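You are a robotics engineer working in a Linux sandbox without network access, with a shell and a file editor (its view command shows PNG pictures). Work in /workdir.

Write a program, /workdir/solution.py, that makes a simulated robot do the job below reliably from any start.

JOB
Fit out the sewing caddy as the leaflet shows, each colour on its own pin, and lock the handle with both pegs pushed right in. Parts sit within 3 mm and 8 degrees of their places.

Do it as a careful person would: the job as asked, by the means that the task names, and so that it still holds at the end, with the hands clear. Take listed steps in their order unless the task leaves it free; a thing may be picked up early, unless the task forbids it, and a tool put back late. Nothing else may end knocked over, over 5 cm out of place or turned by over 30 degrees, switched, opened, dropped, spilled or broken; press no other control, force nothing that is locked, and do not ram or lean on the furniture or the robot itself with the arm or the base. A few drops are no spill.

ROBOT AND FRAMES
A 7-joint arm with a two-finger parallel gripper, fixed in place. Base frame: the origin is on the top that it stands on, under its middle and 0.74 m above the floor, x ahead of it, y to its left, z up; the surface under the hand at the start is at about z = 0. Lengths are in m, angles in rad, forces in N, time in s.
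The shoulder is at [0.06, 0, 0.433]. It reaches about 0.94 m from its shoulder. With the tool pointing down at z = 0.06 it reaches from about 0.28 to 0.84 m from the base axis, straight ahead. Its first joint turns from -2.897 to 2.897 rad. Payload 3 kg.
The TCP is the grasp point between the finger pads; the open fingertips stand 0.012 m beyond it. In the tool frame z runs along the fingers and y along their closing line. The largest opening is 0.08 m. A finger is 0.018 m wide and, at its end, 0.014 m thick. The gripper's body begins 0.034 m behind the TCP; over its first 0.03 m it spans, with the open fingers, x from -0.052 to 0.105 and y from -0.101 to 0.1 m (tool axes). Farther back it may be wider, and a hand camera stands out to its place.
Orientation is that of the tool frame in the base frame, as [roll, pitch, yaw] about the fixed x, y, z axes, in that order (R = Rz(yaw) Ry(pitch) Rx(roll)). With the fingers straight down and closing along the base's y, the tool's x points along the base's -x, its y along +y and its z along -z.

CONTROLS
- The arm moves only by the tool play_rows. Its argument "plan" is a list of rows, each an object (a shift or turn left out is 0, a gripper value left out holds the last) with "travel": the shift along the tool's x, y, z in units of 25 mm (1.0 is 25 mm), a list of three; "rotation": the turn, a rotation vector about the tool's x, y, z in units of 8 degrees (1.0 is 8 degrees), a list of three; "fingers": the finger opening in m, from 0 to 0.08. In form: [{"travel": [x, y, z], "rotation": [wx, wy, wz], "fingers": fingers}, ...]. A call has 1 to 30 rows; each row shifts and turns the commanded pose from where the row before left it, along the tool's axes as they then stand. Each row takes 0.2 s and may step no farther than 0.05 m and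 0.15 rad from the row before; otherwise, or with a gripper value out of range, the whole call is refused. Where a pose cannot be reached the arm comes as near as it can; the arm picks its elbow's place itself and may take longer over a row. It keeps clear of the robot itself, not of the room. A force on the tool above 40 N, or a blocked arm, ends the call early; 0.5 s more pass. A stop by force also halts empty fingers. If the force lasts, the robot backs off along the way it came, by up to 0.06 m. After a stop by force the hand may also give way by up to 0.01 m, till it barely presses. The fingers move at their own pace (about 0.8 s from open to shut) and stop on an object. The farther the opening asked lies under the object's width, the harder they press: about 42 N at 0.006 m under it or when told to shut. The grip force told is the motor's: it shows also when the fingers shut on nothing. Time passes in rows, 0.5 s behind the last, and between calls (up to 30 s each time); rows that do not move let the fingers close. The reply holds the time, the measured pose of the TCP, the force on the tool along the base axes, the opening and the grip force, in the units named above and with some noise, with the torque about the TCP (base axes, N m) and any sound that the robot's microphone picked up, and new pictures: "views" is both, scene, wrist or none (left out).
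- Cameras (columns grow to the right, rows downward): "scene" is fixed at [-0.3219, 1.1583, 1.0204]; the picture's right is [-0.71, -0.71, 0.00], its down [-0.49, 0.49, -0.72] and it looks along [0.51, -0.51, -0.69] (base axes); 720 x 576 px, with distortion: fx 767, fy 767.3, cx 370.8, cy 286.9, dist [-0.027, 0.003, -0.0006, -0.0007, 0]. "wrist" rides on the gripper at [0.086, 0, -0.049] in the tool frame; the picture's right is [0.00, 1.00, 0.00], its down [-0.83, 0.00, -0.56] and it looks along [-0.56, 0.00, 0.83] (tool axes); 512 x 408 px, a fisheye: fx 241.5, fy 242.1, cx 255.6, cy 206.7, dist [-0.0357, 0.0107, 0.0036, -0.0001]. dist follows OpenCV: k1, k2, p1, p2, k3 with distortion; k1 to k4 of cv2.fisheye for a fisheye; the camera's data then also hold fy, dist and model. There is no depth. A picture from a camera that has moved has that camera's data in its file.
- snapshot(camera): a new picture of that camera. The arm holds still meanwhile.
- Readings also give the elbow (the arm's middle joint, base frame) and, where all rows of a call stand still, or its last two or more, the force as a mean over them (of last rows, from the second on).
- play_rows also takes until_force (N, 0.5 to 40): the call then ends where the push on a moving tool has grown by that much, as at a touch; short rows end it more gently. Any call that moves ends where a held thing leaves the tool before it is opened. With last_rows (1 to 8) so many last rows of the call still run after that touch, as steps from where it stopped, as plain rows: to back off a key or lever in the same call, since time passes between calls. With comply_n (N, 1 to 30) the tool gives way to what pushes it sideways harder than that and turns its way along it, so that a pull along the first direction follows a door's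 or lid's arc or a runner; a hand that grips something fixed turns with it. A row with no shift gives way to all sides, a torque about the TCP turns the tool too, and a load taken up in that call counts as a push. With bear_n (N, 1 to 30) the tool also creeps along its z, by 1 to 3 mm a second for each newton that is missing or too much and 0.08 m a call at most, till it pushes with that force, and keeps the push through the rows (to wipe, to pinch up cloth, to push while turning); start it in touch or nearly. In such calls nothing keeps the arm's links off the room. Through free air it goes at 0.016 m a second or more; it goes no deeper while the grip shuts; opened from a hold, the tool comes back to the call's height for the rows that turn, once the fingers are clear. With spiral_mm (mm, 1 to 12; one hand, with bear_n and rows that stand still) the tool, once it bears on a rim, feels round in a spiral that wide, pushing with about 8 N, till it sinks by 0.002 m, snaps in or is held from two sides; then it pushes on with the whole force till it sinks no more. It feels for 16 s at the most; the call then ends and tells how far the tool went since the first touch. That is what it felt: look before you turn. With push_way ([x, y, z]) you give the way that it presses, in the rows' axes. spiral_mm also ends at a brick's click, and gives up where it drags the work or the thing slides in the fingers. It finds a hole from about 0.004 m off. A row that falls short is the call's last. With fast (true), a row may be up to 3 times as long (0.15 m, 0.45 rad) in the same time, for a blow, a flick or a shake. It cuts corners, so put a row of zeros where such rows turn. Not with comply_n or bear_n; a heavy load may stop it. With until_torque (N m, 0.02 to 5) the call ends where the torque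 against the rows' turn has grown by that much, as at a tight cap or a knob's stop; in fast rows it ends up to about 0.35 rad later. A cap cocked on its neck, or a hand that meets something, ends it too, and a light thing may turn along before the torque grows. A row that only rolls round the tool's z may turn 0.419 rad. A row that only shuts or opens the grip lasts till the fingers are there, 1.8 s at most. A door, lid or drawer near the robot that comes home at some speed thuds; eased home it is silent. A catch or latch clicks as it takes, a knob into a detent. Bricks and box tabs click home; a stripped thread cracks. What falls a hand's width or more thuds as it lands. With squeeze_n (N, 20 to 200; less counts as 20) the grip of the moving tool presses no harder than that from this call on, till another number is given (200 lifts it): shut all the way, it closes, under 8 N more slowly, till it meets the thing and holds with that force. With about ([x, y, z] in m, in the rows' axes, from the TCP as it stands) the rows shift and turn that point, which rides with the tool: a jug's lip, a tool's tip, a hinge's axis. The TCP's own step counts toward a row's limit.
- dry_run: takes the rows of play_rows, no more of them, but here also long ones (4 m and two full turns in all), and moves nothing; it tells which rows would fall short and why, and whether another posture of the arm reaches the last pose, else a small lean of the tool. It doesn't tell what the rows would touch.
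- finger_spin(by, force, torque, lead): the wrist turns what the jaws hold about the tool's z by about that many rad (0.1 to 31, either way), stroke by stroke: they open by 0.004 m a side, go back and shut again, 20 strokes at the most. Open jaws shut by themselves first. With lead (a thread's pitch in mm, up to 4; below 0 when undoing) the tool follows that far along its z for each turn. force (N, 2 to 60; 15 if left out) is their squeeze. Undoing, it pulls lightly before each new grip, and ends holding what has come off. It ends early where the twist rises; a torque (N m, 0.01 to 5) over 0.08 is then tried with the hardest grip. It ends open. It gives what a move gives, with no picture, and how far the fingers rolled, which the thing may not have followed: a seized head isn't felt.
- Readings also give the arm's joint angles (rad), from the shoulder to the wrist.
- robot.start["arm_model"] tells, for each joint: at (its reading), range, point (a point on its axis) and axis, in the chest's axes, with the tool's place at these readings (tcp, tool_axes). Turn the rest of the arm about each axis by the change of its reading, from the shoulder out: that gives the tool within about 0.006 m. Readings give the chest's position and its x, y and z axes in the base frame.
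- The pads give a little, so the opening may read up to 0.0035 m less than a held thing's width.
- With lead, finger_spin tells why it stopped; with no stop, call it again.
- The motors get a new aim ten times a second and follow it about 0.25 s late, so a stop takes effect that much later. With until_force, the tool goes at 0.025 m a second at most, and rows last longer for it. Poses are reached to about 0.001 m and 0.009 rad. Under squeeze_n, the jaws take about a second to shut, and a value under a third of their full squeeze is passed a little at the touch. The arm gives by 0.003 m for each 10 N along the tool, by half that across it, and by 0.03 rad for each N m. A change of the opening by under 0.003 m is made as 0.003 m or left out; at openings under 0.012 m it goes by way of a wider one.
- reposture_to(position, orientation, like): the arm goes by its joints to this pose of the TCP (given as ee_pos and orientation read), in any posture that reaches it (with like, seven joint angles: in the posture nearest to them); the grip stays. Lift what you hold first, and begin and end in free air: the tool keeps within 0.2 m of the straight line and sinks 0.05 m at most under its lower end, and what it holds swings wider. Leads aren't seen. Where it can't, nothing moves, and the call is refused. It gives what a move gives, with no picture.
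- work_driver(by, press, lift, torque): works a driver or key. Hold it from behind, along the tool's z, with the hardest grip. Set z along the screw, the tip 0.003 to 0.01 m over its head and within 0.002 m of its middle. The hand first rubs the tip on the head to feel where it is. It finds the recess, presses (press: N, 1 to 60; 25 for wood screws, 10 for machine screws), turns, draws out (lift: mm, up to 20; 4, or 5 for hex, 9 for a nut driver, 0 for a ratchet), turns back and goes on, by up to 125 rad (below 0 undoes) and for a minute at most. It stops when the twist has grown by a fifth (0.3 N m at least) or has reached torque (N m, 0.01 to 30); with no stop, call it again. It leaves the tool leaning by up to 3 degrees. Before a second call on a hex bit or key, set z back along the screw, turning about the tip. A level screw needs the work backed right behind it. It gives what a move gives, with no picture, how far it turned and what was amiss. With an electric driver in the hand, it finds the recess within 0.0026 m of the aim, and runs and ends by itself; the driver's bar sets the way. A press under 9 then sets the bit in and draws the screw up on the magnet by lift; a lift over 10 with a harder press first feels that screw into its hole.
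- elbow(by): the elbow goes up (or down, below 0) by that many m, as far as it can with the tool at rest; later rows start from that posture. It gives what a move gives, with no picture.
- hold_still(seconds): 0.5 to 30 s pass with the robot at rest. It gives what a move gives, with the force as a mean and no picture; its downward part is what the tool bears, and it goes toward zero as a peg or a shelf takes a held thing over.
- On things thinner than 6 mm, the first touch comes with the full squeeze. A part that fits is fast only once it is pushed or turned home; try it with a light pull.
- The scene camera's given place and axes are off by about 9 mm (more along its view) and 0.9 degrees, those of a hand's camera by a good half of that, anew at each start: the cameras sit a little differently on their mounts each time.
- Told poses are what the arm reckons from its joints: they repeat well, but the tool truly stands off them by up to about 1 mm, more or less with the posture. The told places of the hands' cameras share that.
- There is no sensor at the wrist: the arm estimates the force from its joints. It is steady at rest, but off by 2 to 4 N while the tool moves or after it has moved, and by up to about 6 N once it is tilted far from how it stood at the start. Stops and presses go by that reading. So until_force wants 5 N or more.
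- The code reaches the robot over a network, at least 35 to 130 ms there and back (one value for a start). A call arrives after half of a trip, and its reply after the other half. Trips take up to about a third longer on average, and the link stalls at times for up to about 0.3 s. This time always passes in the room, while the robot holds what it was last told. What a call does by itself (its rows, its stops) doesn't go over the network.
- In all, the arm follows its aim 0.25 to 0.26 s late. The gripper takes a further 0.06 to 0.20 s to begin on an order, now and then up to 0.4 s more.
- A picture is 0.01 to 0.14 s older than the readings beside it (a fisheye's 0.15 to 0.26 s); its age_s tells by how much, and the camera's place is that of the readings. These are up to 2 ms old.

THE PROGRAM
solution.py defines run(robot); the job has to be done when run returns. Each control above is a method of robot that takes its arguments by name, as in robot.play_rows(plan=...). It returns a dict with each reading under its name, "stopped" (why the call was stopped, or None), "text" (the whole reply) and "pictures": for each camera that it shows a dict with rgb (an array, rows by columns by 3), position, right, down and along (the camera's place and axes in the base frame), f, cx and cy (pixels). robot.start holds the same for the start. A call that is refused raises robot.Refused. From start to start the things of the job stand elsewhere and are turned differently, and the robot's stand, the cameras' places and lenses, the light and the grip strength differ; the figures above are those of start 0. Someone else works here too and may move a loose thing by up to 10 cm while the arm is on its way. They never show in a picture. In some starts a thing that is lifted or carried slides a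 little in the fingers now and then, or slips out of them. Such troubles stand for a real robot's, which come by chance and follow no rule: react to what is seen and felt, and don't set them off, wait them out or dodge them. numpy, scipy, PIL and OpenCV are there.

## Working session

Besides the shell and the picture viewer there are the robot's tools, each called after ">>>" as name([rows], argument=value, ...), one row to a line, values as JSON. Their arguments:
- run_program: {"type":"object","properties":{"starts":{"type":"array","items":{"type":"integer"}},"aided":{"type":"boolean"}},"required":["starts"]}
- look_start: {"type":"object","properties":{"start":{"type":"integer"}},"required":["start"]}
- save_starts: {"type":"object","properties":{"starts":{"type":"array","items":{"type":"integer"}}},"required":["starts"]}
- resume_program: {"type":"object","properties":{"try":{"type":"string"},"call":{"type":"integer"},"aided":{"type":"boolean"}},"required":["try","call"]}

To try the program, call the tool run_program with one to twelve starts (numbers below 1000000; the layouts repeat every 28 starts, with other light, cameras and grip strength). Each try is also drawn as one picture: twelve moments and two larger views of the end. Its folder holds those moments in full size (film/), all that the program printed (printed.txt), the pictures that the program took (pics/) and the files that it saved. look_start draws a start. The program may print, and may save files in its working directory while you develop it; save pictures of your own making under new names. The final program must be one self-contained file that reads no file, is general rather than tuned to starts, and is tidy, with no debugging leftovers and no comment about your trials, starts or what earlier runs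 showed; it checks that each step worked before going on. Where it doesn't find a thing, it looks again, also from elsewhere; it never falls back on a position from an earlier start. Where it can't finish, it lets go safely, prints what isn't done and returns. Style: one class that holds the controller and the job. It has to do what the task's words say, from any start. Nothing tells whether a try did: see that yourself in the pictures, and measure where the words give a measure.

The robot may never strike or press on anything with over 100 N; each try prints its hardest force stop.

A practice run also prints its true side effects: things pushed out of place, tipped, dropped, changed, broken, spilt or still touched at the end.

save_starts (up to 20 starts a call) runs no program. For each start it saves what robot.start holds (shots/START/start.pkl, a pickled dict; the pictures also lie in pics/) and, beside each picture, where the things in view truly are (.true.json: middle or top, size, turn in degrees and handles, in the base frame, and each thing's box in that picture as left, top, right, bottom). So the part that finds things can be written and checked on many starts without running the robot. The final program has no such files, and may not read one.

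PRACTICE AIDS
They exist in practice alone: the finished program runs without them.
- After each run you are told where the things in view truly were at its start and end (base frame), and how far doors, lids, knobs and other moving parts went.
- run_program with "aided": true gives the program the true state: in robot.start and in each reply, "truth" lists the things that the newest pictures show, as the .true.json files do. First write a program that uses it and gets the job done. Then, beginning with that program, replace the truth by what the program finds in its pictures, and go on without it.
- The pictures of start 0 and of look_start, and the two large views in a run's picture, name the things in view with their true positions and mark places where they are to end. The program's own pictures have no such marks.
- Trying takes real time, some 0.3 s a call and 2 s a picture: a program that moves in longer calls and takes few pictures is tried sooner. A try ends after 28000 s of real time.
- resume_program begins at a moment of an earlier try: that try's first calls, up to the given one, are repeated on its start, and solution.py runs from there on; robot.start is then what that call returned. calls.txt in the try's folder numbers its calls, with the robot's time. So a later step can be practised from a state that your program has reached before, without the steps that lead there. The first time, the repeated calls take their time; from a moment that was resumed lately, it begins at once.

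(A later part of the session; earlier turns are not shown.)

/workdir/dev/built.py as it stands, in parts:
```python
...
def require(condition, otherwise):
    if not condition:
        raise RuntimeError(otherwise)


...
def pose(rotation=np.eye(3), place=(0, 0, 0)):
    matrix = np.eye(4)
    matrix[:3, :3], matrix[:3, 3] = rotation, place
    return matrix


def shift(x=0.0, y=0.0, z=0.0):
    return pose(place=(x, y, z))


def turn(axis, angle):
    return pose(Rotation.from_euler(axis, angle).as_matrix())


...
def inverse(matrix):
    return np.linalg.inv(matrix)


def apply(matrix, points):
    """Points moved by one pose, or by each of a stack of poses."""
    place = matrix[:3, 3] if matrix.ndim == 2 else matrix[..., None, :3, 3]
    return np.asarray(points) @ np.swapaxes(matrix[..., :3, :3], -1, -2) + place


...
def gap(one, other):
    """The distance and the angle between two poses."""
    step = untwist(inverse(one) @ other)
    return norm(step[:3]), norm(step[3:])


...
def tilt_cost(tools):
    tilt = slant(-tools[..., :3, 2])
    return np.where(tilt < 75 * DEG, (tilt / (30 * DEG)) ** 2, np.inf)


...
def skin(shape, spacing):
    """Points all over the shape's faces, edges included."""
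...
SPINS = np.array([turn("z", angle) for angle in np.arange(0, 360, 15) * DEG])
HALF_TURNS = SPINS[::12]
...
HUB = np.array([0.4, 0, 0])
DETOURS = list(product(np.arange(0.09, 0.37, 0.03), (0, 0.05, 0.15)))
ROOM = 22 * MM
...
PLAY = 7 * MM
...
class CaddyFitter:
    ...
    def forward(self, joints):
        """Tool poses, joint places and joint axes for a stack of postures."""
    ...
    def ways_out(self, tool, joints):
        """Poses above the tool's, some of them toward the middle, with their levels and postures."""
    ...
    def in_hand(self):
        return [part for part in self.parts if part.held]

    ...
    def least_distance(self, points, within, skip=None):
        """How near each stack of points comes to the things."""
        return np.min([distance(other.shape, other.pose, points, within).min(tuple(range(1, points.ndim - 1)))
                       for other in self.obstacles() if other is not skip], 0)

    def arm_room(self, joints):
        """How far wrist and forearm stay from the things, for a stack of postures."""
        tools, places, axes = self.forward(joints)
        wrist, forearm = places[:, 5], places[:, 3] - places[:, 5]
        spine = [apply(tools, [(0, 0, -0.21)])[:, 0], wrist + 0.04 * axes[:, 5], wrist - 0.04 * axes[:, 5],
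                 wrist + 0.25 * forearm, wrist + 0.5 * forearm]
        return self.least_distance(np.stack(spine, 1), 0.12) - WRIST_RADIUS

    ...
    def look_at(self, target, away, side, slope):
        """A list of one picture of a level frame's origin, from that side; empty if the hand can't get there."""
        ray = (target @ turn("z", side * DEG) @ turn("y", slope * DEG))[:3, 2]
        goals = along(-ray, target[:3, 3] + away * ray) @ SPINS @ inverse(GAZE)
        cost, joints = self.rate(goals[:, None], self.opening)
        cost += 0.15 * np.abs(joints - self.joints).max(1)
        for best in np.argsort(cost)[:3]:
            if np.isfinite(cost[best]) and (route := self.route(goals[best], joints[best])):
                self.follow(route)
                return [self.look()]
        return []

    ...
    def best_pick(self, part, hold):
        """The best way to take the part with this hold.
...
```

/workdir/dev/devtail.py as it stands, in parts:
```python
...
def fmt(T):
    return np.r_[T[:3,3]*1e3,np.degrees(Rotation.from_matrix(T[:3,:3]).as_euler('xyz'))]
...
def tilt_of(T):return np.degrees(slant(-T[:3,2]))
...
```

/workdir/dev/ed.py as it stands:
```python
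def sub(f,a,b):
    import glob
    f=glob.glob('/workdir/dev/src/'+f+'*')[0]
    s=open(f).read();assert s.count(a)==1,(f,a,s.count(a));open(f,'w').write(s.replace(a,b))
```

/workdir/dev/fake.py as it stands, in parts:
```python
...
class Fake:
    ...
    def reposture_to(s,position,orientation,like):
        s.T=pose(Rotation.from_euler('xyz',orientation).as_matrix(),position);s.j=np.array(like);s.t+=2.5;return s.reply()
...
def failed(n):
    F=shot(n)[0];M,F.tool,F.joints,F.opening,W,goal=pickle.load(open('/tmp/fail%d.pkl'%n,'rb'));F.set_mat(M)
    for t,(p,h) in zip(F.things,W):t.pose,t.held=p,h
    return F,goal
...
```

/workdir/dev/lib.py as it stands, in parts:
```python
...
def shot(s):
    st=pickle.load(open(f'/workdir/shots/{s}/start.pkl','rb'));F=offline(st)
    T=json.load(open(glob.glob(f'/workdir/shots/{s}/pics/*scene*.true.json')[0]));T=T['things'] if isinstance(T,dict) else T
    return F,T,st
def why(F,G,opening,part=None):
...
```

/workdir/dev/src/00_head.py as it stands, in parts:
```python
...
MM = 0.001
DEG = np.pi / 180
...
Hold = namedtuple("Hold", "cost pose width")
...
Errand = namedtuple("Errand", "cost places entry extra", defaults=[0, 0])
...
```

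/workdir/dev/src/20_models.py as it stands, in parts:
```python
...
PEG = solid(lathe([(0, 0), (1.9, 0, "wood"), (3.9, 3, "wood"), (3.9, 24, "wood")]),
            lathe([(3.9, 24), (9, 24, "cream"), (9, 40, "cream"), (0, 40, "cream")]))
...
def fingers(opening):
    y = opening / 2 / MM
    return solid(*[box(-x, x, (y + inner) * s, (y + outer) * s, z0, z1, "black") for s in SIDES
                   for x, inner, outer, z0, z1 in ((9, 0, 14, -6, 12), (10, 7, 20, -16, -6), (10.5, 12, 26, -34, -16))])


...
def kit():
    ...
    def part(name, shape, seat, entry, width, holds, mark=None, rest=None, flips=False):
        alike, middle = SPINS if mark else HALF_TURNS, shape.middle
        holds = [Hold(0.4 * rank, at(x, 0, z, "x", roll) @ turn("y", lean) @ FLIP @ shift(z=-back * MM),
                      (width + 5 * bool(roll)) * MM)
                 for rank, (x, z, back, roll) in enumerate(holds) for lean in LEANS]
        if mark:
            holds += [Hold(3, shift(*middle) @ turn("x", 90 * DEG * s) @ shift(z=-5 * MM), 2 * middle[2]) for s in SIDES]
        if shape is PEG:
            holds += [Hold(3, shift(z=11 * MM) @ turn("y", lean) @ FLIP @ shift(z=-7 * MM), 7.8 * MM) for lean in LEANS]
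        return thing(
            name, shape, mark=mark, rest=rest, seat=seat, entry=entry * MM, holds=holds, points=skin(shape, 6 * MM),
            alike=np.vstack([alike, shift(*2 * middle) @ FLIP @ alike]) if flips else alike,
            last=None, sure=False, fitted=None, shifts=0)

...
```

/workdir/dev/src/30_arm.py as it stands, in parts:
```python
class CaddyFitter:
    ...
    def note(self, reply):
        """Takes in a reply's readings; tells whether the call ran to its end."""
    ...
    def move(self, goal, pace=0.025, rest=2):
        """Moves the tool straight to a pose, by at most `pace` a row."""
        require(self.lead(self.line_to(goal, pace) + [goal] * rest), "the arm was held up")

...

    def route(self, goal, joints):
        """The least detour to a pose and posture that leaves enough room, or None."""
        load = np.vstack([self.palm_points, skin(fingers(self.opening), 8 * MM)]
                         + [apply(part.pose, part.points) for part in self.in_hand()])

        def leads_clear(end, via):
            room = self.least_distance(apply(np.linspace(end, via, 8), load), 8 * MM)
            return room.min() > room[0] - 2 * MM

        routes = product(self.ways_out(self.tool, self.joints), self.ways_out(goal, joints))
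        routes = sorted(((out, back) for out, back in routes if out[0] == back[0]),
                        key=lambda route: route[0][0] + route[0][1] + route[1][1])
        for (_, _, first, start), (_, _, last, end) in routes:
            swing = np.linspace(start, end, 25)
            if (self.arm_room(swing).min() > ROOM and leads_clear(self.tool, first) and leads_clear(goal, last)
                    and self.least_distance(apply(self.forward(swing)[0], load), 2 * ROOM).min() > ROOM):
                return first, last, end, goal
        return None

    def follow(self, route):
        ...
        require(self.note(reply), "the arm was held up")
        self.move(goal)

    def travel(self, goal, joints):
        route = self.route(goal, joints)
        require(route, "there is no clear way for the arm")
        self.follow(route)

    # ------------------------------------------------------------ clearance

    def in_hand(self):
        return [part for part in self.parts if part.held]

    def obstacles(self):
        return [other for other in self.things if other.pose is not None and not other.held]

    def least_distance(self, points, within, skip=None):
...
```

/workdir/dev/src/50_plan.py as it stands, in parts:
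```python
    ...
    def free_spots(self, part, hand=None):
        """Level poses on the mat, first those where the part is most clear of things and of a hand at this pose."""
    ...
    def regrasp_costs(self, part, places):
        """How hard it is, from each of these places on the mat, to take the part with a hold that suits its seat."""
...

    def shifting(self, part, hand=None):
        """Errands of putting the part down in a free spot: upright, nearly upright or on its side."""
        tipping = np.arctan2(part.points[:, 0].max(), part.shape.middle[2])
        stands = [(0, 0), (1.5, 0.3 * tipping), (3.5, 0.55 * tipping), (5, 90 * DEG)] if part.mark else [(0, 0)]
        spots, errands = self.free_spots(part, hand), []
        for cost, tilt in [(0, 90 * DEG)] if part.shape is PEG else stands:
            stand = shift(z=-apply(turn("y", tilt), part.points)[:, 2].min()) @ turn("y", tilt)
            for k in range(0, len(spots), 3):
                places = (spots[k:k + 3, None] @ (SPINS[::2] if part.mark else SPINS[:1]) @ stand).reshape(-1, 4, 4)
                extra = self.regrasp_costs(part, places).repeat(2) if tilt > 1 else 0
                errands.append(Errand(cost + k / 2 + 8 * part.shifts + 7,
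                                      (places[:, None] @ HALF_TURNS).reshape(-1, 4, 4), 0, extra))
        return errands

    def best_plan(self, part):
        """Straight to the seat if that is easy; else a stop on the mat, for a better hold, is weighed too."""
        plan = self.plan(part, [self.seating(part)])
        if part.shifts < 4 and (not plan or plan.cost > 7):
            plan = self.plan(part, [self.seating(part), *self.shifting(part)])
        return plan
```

```bash
cd /workdir/dev; cat > t56.py <<'E'
from fake import *
for n in eval(sys.argv[1]):
    F,(goal,joints)=failed(n);print('==',n,'from',fmt(F.tool).round(),F.joints,'\n   to',fmt(goal).round(),joints,'tilt %.0f'%tilt_of(goal))
    A,B=F.ways_out(F.tool,F.joints),F.ways_out(goal,joints)
    print('  out',[(round(a[0],2),a[1]) for a in A][::3]);print('  back',[(round(a[0],2),a[1]) for a in B][::2])
    load = np.vstack([F.palm_points, skin(fingers(F.opening), 8 * MM)]+ [apply(part.pose, part.points) for part in F.in_hand()])
    def lc(end,via):
        room = F.least_distance(apply(np.linspace(end, via, 8), load), 8 * MM);return round((room.min()-room[0])*1e3)
    R=[(a,b) for a in A for b in B if a[0]==b[0]]
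    for a,b in R[::max(1,len(R)//6)]:
        sw=np.linspace(a[3],b[3],25);print('   ',round(a[0],2),a[1],b[1],'arm %.0f'%(F.arm_room(sw).min()*1e3),lc(F.tool,a[2]),lc(goal,b[2]),'load %.0f'%(1e3*F.least_distance(apply(F.forward(sw)[0], load), 2 * ROOM).min()))
E
OMP_NUM_THREADS=1 python t56.py "[19,7,23,9]"
```

```text
== 19 from [362. 112.  43. 180. -28.  90.] [-0.61  0.86  0.42  2.75 -0.52 -0.31  1.76] 
   to [458. 217.  46. 180. -30. -30.] [ 1.41  0.94 -0.55  2.46  0.46 -0.19 -2.01] tilt 30
  out [(np.float64(0.09), 0), (np.float64(0.12), 0), (np.float64(0.15), 0), (np.float64(0.18), 0), (np.float64(0.3), 0)]
  back [(np.float64(0.09), 0), (np.float64(0.09), 0.15), (np.float64(0.12), 0.05), (np.float64(0.15), 0), (np.float64(0.15), 0.15), (np.float64(0.18), 0.05), (np.float64(0.21), 0), (np.float64(0.21), 0.15), (np.float64(0.24), 0.05), (np.float64(0.27), 0), (np.float64(0.27), 0.15), (np.float64(0.3), 0.05), (np.float64(0.33), 0), (np.float64(0.33), 0.15), (np.float64(0.36), 0.05)]
    0.09 0 0 arm 58 0 0 load -25
    0.09 0.15 0.05 arm 44 -17 0 load -25
    0.12 0.05 0.15 arm 51 0 -3 load -15
    0.15 0.05 0 arm 41 0 0 load -2
    0.18 0 0.05 arm 31 0 0 load -0
    0.21 0 0.15 arm 18 0 0 load -7
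    0.36 0 0 arm -27 0 0 load -69
== 7 from [395. -36.  43. 180.  22. -99.] [-1.01  0.79  0.39  2.63 -0.95 -0.06 -1.17] 
   to [250. 669.  49. 180. -48.  30.] [ 1.78  1.12 -0.53  1.6  -1.36  0.26 -0.74] tilt 48
  out [(np.float64(0.09), 0), (np.float64(0.12), 0), (np.float64(0.15), 0), (np.float64(0.18), 0), (np.float64(0.21), 0), (np.float64(0.24), 0), (np.float64(0.27), 0.05), (np.float64(0.33), 0), (np.float64(0.36), 0.05)]
  back [(np.float64(0.09), 0), (np.float64(0.09), 0.15), (np.float64(0.12), 0.05), (np.float64(0.15), 0), (np.float64(0.15), 0.15), (np.float64(0.18), 0.05), (np.float64(0.21), 0), (np.float64(0.21), 0.15), (np.float64(0.24), 0.05), (np.float64(0.27), 0), (np.float64(0.27), 0.15), (np.float64(0.3), 0.05), (np.float64(0.33), 0), (np.float64(0.33), 0.15), (np.float64(0.36), 0.05)]
    0.09 0 0 arm 36 0 0 load -9
    0.12 0.05 0.05 arm 58 0 0 load -7
    0.15 0.15 0.15 arm 35 0 0 load 0
    0.21 0.05 0 arm 24 0 0 load -22
    0.27 0 0.05 arm 58 0 0 load -9
    0.33 0 0.15 arm 58 0 0 load 4
== 23 from [ 248. -202.   54. -165.   -1.  -24.] [-1.48  0.64  0.17  2.72 -1.24 -0.07 -2.83] 
   to [ 702. -232.   51.  150.   -9. -175.] [-0.45  1.28  0.    0.97  0.39  1.32 -0.67] tilt 31
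  out [(np.float64(0.09), 0), (np.float64(0.12), 0), (np.float64(0.15), 0), (np.float64(0.18), 0), (np.float64(0.21), 0.05), (np.float64(0.24), 0.15), (np.float64(0.3), 0.05), (np.float64(0.33), 0.15)]
  back [(np.float64(0.09), 0), (np.float64(0.09), 0.15), (np.float64(0.12), 0.05), (np.float64(0.15), 0), (np.float64(0.15), 0.15), (np.float64(0.18), 0.05), (np.float64(0.21), 0), (np.float64(0.21), 0.15), (np.float64(0.24), 0.05), (np.float64(0.27), 0), (np.float64(0.27), 0.15), (np.float64(0.3), 0.05), (np.float64(0.33), 0), (np.float64(0.33), 0.15), (np.float64(0.36), 0.05)]
    0.09 0 0 arm 30 0 0 load -4
    0.12 0.05 0 arm 58 -8 0 load -6
    0.15 0.15 0 arm 58 -12 0 load -7
    0.21 0.05 0 arm 35 -2 0 load -14
    0.27 0.05 0 arm 52 0 0 load -14
    0.33 0.05 0 arm 58 0 0 load -12
== 9 from [214. 739.  59. 180.  -0. -90.] [ 1.37  1.23  0.    1.07 -0.    0.84 -0.21] 
   to [ 282.  299.   51. -150.    0.   90.] [-0.38  1.1   0.87  2.38 -0.95  0.75 -3.4 ] tilt 30
  out [(np.float64(0.09), 0), (np.float64(0.12), 0), (np.float64(0.15), 0), (np.float64(0.18), 0), (np.float64(0.21), 0), (np.float64(0.24), 0), (np.float64(0.27), 0), (np.float64(0.3), 0), (np.float64(0.33), 0), (np.float64(0.36), 0)]
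  back [(np.float64(0.09), 0), (np.float64(0.09), 0.15), (np.float64(0.12), 0.05), (np.float64(0.15), 0), (np.float64(0.15), 0.15), (np.float64(0.18), 0.05), (np.float64(0.21), 0), (np.float64(0.21), 0.15), (np.float64(0.24), 0.05), (np.float64(0.27), 0), (np.float64(0.27), 0.15), (np.float64(0.3), 0.05), (np.float64(0.33), 0), (np.float64(0.33), 0.15), (np.float64(0.36), 0.05)]
    0.09 0 0 arm 15 0 0 load -25
    0.12 0.15 0 arm 20 -12 0 load -14
    0.18 0.05 0 arm 58 0 0 load -13
    0.24 0 0 arm 58 0 0 load -12
    0.27 0.15 0 arm 58 0 0 load -7
    0.33 0.05 0 arm 58 0 0 load -7
```

```bash
cd /workdir/dev; cat > t57.py <<'E'
from fake import *
import warnings;warnings.simplefilter('ignore')
for n,k in eval(sys.argv[1]):
    F,goal=failed(n);p=F.parts[k];print('==',n,p.name,'base',fmt(p.pose)[:3].round(),'mat',fmt(inverse(F.mat.pose)@p.pose)[:3].round(),'axis',p.pose[:3,2])
    rows=[]
    for h in p.holds:
        G=p.pose@p.alike@h.pose;t=tilt_cost(G)
        if t.min()<2.6:rows.append((t.min()+h.cost,h,G[np.argmin(t)]))
    rows.sort(key=lambda r:r[0])
    for _,h,g in rows[::max(1,len(rows)//7)]:print('  ',fmt(h.pose).round(),'%.1f'%F.best_pick(p,h).cost,why(F,g,h.width+PLAY,p)[:150])
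E
OMP_NUM_THREADS=1 python t57.py "[(12,10),(3,15),(11,15),(14,15),(15,12),(20,10)]"
```

```text
== 12 thimble base [336.  99.  24.] mat [401. -81.  24.] axis [-0.  0. -1.]
   [ -3.   0.   8.  -0. -40. 180.] inf m-1.00 q4 2.87 palm/table -17@[108 -13 -48]; palm/bobbin 8@[ 20  52 -34]; tips/table 1@[  9 -28  12]
   [  3.   0.   8.  -0.  40. 180.] 4.7 m0.58 q4 2.46 palm/mat 6@[-52 -17 -43]; palm/needle case -6@[ -54  -31 -112]; palm/bobbin 8@[-20  52 -34]; tips/table 1@[ -9 -28  12]
   [ -4.   0.   7.  -0. -40. 180.] inf m-1.00 q4 2.87 palm/table -16@[108 -13 -48]; tips/table 2@[  9 -28  12]
   [  4.   0.   7.  -0.  40. 180.] 3.5 m0.58 q4 2.46 palm/mat 7@[-52 -17 -43]; palm/needle case -6@[ -40  -28 -112]; tips/table 2@[ -9 -28  12]
   [ -3.   0.   8.  -0. -45. 180.] inf m-1.00 q4 2.85 palm/table -23@[108 -13 -48]; palm/bobbin 4@[ 20  52 -34]; tips/table 0@[  9 -28  12]
   [  3.   0.   8.  -0.  45. 180.] inf m0.63 q4 2.41 palm/mat -0@[-52 -17 -43]; palm/needle case -9@[ -40  -28 -112]; palm/bobbin 4@[-20  52 -34]; tips/table 0@[ -9 -28  12]
   [ -6.   0.   4.  -0. -40. 180.] inf m-1.00 q4 2.88 palm/table -13@[108 -13 -48]
   [  6.   0.   4.  -0.  40. 180.] 2.0 m0.58 q4 2.46 palm/needle case -5@[ -48  -22 -112]
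   [ -5.   0.   7.  -0. -45. 180.] inf m-1.00 q4 2.85 palm/table -24@[108 -13 -48]; palm/bobbin 5@[ 20  52 -34]; tips/table 2@[  9 -28  12]
   [  5.   0.   7.  -0.  45. 180.] 4.5 m0.63 q4 2.40 palm/mat 1@[-52 -17 -43]; palm/needle case -11@[ -40  -28 -112]; palm/bobbin 5@[-20  52 -34]; tips/table 2@[ -9 -28  12]
   [ -6.   0.   5.  -0. -45. 180.] inf m-1.00 q4 2.86 palm/table -24@[108 -13 -48]; palm/bobbin 8@[ 20  52 -34]
   [  6.   0.   5.  -0.  45. 180.] 2.7 m0.63 q4 2.41 palm/mat 3@[-52 -17 -43]; palm/needle case -10@[ -40  -28 -112]; palm/bobbin 8@[-20  52 -34]
== 3 peg base [ 97. 267.   7.] mat [ 233. -320.    7.] axis [ 0.9  -0.42  0.15]
   [ -5.   0.  39. 180. -80.   0.] inf m0.09 q4 2.86 palm/pedestal -17@[-20  69 -66]
   [ -7.   0.  41. 180. -70.   0.] inf m0.09 q4 2.86 palm/pedestal -17@[  0 101 -66]
   [ -4.   0.  41. 180. -50.   0.] inf m0.25 q4 2.78 palm/mat -1@[ 97 -13 -48]; palm/table 2@[108 -13 -48]; palm/pedestal -17@[-20  48 -66]
   [ -4.   0.  42. 180. -45.   0.] inf m0.36 q4 2.68 palm/mat -2@[ 97 -13 -59]; palm/table -8@[108 -13 -48]; palm/pedestal -17@[-10 101 -76]; tips/table 2@[  9 -26  12]
   [ -4.   0.  44. 180. -50.   0.] inf m0.26 q4 2.78 palm/mat -1@[ 97 -13 -48]; palm/table 3@[108 -13 -48]; palm/pedestal -17@[-20  58 -66]
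   [ -4.   0.  39.  -0. -60. 180.] inf m0.44 q4 2.59 palm/pedestal -17@[  0 101 -87]
   [ -7.   0.  11. 180. -90.   0.] inf m0.21 q4 2.83 palm/pedestal -17@[ 20  69 -66]
   [ -6.   0.   8.  -0. -60. 180.] inf m0.47 q4 2.57 palm/pedestal -16@[ 20  90 -76]; tips/table -1@[ -9 -21  12]
== 11 peg base [ 69. 262.   7.] mat [ 238. -348.    7.] axis [0.95 0.29 0.15]
   [ -5.   0.  39. 180. -80.   0.] inf m0.16 q4 2.82 palm/pedestal -17@[-20  80 -66]
   [ -7.   0.  41. 180. -70.   0.] inf m0.24 q4 2.80 palm/pedestal -13@[-20  80 -66]
   [ -4.   0.  41. 180. -50.   0.] inf m0.44 q4 2.59 palm/mat -1@[ 97 -13 -48]; palm/table 2@[108 -13 -48]; palm/rests -1@[ 87  13 -48]; palm/pedestal -6@[-20  69 -55]
   [ -4.   0.  42. 180. -45.   0.] inf m0.46 q4 2.56 palm/mat -2@[ 97 -13 -59]; palm/table -8@[108 -13 -48]; palm/rests -2@[ 87  13 -59]; palm/pedestal -3@[-20  69 -55]; tips/table 2@[  9 -
   [ -4.   0.  44. 180. -50.   0.] inf m0.45 q4 2.59 palm/mat -1@[ 97 -13 -48]; palm/table 3@[108 -13 -48]; palm/rests -3@[ 87  13 -48]; palm/pedestal -5@[-20  69 -55]
   [ -4.   0.  39.  -0. -60. 180.] inf m0.17 q4 2.74 palm/pedestal -17@[  0 101 -87]
   [ -7.   0.  11. 180. -90.   0.] inf m0.03 q4 2.85 palm/pedestal -17@[ 20  80 -66]
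   [ -6.   0.   8.  -0. -60. 180.] inf m0.02 q4 2.78 palm/pedestal -17@[-10 101 -98]; tips/table -1@[ -9 -21  12]
== 14 peg base [ 249. -114.   16.] mat [ 251. -247.   16.] axis [-0.21 -0.97  0.15]
   [ -5.   0.  39. 180. -80.   0.] inf m0.04 q4 2.93 palm/caddy 6@[ 10 -94 -34]; palm/pedestal -3@[-10 101 -66]; tips/rests -2@[  9 -26  12]
   [ -7.   0.  41. 180. -70.   0.] inf m0.13 q4 2.91 palm/caddy 6@[ 10 -94 -34]; palm/pedestal -3@[-20 101 -66]; tips/rests -1@[  9 -26  12]
   [ -4.   0.  41. 180. -50.   0.] inf m0.32 q4 2.69 palm/mat 2@[108 -13 -48]; palm/caddy 5@[-10 -94 -34]; palm/pedestal 5@[-20  94 -34]; tips/rests -4@[  5 -26  12]
   [ -4.   0.  42. 180. -45.   0.] inf m0.35 q4 2.66 palm/mat -2@[ 97 -13 -48]; palm/table 1@[108 -13 -48]; palm/caddy 5@[-10 -94 -34]; palm/pedestal 8@[-20  94 -34]; tips/mat 2@[  9 -26  1
   [ -4.   0.  44. 180. -50.   0.] inf m0.33 q4 2.68 palm/mat 3@[108 -13 -48]; palm/caddy 5@[-10 -94 -34]; palm/pedestal 7@[-20  94 -34]; tips/rests -3@[  5 -26  12]
   [ -4.   0.  39.  -0. -60. 180.] inf m0.13 q4 2.90 palm/pedestal -2@[ 20 101 -45]; tips/rests -3@[ -5 -26  12]
   [ -7.   0.  11. 180. -90.   0.] inf m-1.00 q4 2.95 palm/pedestal -1@[ 20 101 -45]
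   [ -6.   0.   8.  -0. -60. 180.] inf m0.33 q4 2.71 palm/pedestal 5@[ 20 101 -45]; tips/mat -1@[ -9 -21  12]
== 15 bobbin base [ 133. -207.    6.] mat [ 367. -161.    6.] axis [-0.2  -0.54  0.82]
   [ -5.   0.  12. 180. -40.   0.] inf m-1.00 q4 2.95 tips/mat -2@[  0 -28  12]
   [  6.   0.  12. 180.  45.   0.] inf m-1.00 q4 2.96 palm/pedestal 3@[ 76 -13 -69]; tips/mat -2@[ 0 14 12]
   [ -5.   0.  15. 180. -40.   0.] inf m-1.00 q4 2.95 tips/mat -0@[ -9 -21  12]
   [  6.   0.  14. 180.  45.   0.] inf m-1.00 q4 2.97 palm/pedestal 2@[ 76 -13 -59]; tips/mat -1@[ 9 14 12]
   [ -7.   0.  10. 180. -60.   0.] inf m-1.00 q4 2.99 palm/pedestal -9@[-20 101 -87]; tips/mat -1@[  0 -28  12]
   [  1.   0.  16. 180.  10.   0.] inf m0.28 q4 2.76 tips/mat -1@[-5 14 12]
   [  8.   0.   3.  -0.  70. 180.] inf m-1.00 q4 2.96 palm/pedestal -16@[-20  80 -98]; tips/mat -1@[ -9 -21   8]
   [  8.   0.   7. 180.  80.   0.] inf m-1.00 q4 2.90 palm/mat 1@[ 76 -13 -59]; palm/table -24@[108 -13 -48]; palm/pedestal -16@[   0 -101  -98]; tips/mat -1@[ 9 14  3]; tips/table 2@[ 9 14
== 20 thimble base [  60. -221.   10.] mat [ 440. -147.   10.] axis [ 0.96 -0.28 -0.03]
   [ -4.   0.  11. 180. -90.   0.] inf m-1.00 q4 2.91 palm/pedestal -8@[ -20 -101  -66]; tips/table 2@[  9 -28  12]
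   [ -7.   0.  11.  -0. -80. 180.] inf m-1.00 q4 2.93 palm/pedestal -12@[ -20 -101  -76]
   [ -3.   0.   9.  -0. -60. 180.] inf m0.05 q4 2.88 palm/pedestal -16@[ -10 -101  -87]; tips/table -1@[ -9 -28  12]
   [ -8.   0.   8.  -0. -70. 180.] inf m-1.00 q4 2.93 palm/pedestal -16@[ -20 -101  -76]
   [ -8.   0.   7.  -0. -60. 180.] inf m0.06 q4 2.89 palm/pedestal -17@[ -20 -101  -87]
   [ -5.   0.  16. 180. -50.   0.] inf m0.41 q4 2.62 palm/mat -1@[ 76 -13 -59]; palm/table -21@[108 -13 -48]; palm/pedestal 4@[ -20 -101  -55]; palm/bobbin 7@[ 76  13 -59]; tips/table 0@[ 9
   [ -7.   0.  17. 180. -50.   0.] inf m0.41 q4 2.63 palm/mat 0@[ 76 -13 -59]; palm/table -20@[108 -13 -48]; palm/pedestal 4@[ -20 -101  -45]; palm/bobbin 8@[ 76  13 -59]; tips/table 2@[  9
   [ -6.   0.  17. 180. -45.   0.] inf m0.44 q4 2.59 palm/mat -2@[ 80 -10 -72]; palm/table -23@[108 -13 -59]; palm/pedestal 6@[ -20 -101  -55]; tips/table 1@[  9 -28  12]
```

```bash
cd /workdir/dev; python - <<'E'
from ed import sub
s=open('src/30_arm.py').read()
a=s.index('    def route(self, goal, joints):');b=s.index('    # ------------------------------------------------------------ clearance')
s=s[:a]+'''    def routes(self, goal, joints):
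        """Ways to a pose and posture that leave enough room: the least detours, then some by a high posture."""
        load = np.vstack([self.palm_points, skin(fingers(self.opening), 8 * MM)]
                         + [apply(part.pose, part.points) for part in self.in_hand()])

        def clear_exits(tool, posture):
            for level, step, via, raised in self.ways_out(tool, posture):
                room = self.least_distance(apply(np.linspace(tool, via, 8), load), 8 * MM)
                if room.min() > room[0] - 2 * MM:
                    yield level, step, via, raised

        pairs = [(out, back) for out, back in product(clear_exits(self.tool, self.joints), clear_exits(goal, joints))
                 if out[0] == back[0]]
        pairs.sort(key=lambda pair: pair[0][0] + pair[0][1] + pair[1][1])
        for high, ((_, _, first, start), (_, _, _, end)) in product((False, True), pairs):
            stops = [start, np.where(np.isnan(HIGH_POSTURE), (start + end) / 2, HIGH_POSTURE), end][::2 - high]
            swing = np.vstack([np.linspace(one, other, 25) for one, other in zip(stops, stops[1:])])
            if (self.arm_room(swing).min() > ROOM
                    and self.least_distance(apply(self.forward(swing)[0], load), 2 * ROOM).min() > ROOM):
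                yield first, stops[1:]

    def swing(self, joints, halvings=2):
        """Goes by the joints to a posture, in halves if the robot refuses the whole."""
        goal = self.forward(joints[None])[0][0]
        try:
            reply = self.robot.reposture_to(position=list(goal[:3, 3]), like=list(joints),
                                            orientation=list(Rotation.from_matrix(goal[:3, :3]).as_euler("xyz")))
        except self.robot.Refused:
            require(halvings, "the arm cannot take up that posture")
            self.swing((self.joints + joints) / 2, halvings - 1)
            return self.swing(joints, halvings - 1)
        self.aim = goal
        require(self.note(reply), "the arm was held up")

    def reach(self, goal, joints):
        """Brings the tool to a pose and posture; tells whether there was a way."""
        for first, stops in self.routes(goal, joints):
            if gap(self.tool, first)[0] > 2 * MM:
                self.move(first, rest=0)
            for stop in stops:
                self.swing(stop)
            self.move(goal)
            return True
        return False

    def travel(self, goal, joints):
        require(self.reach(goal, joints), "there is no clear way for the arm")

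'''+s[b:]
open('src/30_arm.py','w').write(s)
sub('45_','''            if np.isfinite(cost[best]) and (route := self.route(goals[best], joints[best])):
                self.follow(route)
                return''','''            if np.isfinite(cost[best]) and self.reach(goals[best], joints[best]):
                return''')
sub('15_','DETOURS =','HIGH_POSTURE = np.array([np.nan, -0.1, 0, 2.2, 0, 1.05, np.nan])\nDETOURS =')
sub('20_','''            holds += [Hold(3, shift(*middle) @ turn("x", 90 * DEG * s) @ shift(z=-5 * MM), 2 * middle[2]) for s in SIDES]''',
'''            holds += [Hold(3, shift(*middle) @ turn("x", 90 * DEG * s) @ shift(z=-back * MM), 2 * middle[2])
                      for s in SIDES for back in (5, 8.5)]''')
s=open('src/50_plan.py').read()
a=s.index('    def shifting(self');b=s.index('    def best_plan')
s=s[:a]+'''    def shifting(self, part, hand=None):
        """Errands of putting the part down in a free spot: upright or on its side, or nearly so."""
        tipping = np.arctan2(part.points[:, 0].max(), part.shape.middle[2])
        stands = [(0, 0), (1.5, 0.3 * tipping), (3.5, 0.55 * tipping), (5, 90 * DEG), (7, 106 * DEG)]
        stands = [(0, 90 * DEG)] if part.shape is PEG else stands if part.mark else stands[:1]
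        spots, errands = self.free_spots(part, hand), []
        for k in range(0, len(spots), 3):
            frames, extra = (spots[k:k + 3, None] @ SPINS[::2 if part.mark else len(SPINS)]).reshape(-1, 4, 4), 0
            for cost, tilt in stands:
                places = frames @ shift(z=-apply(turn("y", tilt), part.points)[:, 2].min()) @ turn("y", tilt)
                if tilt == 90 * DEG:
                    extra = self.regrasp_costs(part, places).repeat(2)
                places = (places[:, None] @ HALF_TURNS).reshape(-1, 4, 4)
                errands.append(Errand(7 + cost + k / 2 + 8 * part.shifts, places, 0, extra))
        return errands

'''+s[b:]
open('src/50_plan.py','w').write(s)
E
cat > t53.py <<'E'
from lib import *
F,T,st=shot(2)
G=F.forward(np.array([[0,-0.1,0,2.2,0,1.05,0],[0,-0.3,0,2.2,0,1.25,0],[0,0.1,0,2.1,0,.95,0]]))[0]
for g in G:print(fmt(g))
E
python t53.py; cat t25.py
```

```text
[ 569.76    0.19  425.16  180.     -0.48 -180.  ]
[ 521.58    0.19  505.33  180.     -0.48 -180.  ]
[ 618.76    0.19  372.06  180.     -0.48 -180.  ]
from lib import *
for s in eval(sys.argv[1]):
    F,T,st=shot(s);M=mat_from_truth(T);t0=time.time()
    v=F.view_of(st['pictures']['scene'],False);sc=F.find_mat([v]);e=fmt(inverse(M)@F.mat.pose)[[0,1,5]].round()
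    if abs(e).max()>40 or sc<.3:print(s,'err',e,'%.2f'%sc,F.tints[False],flush=True)
```

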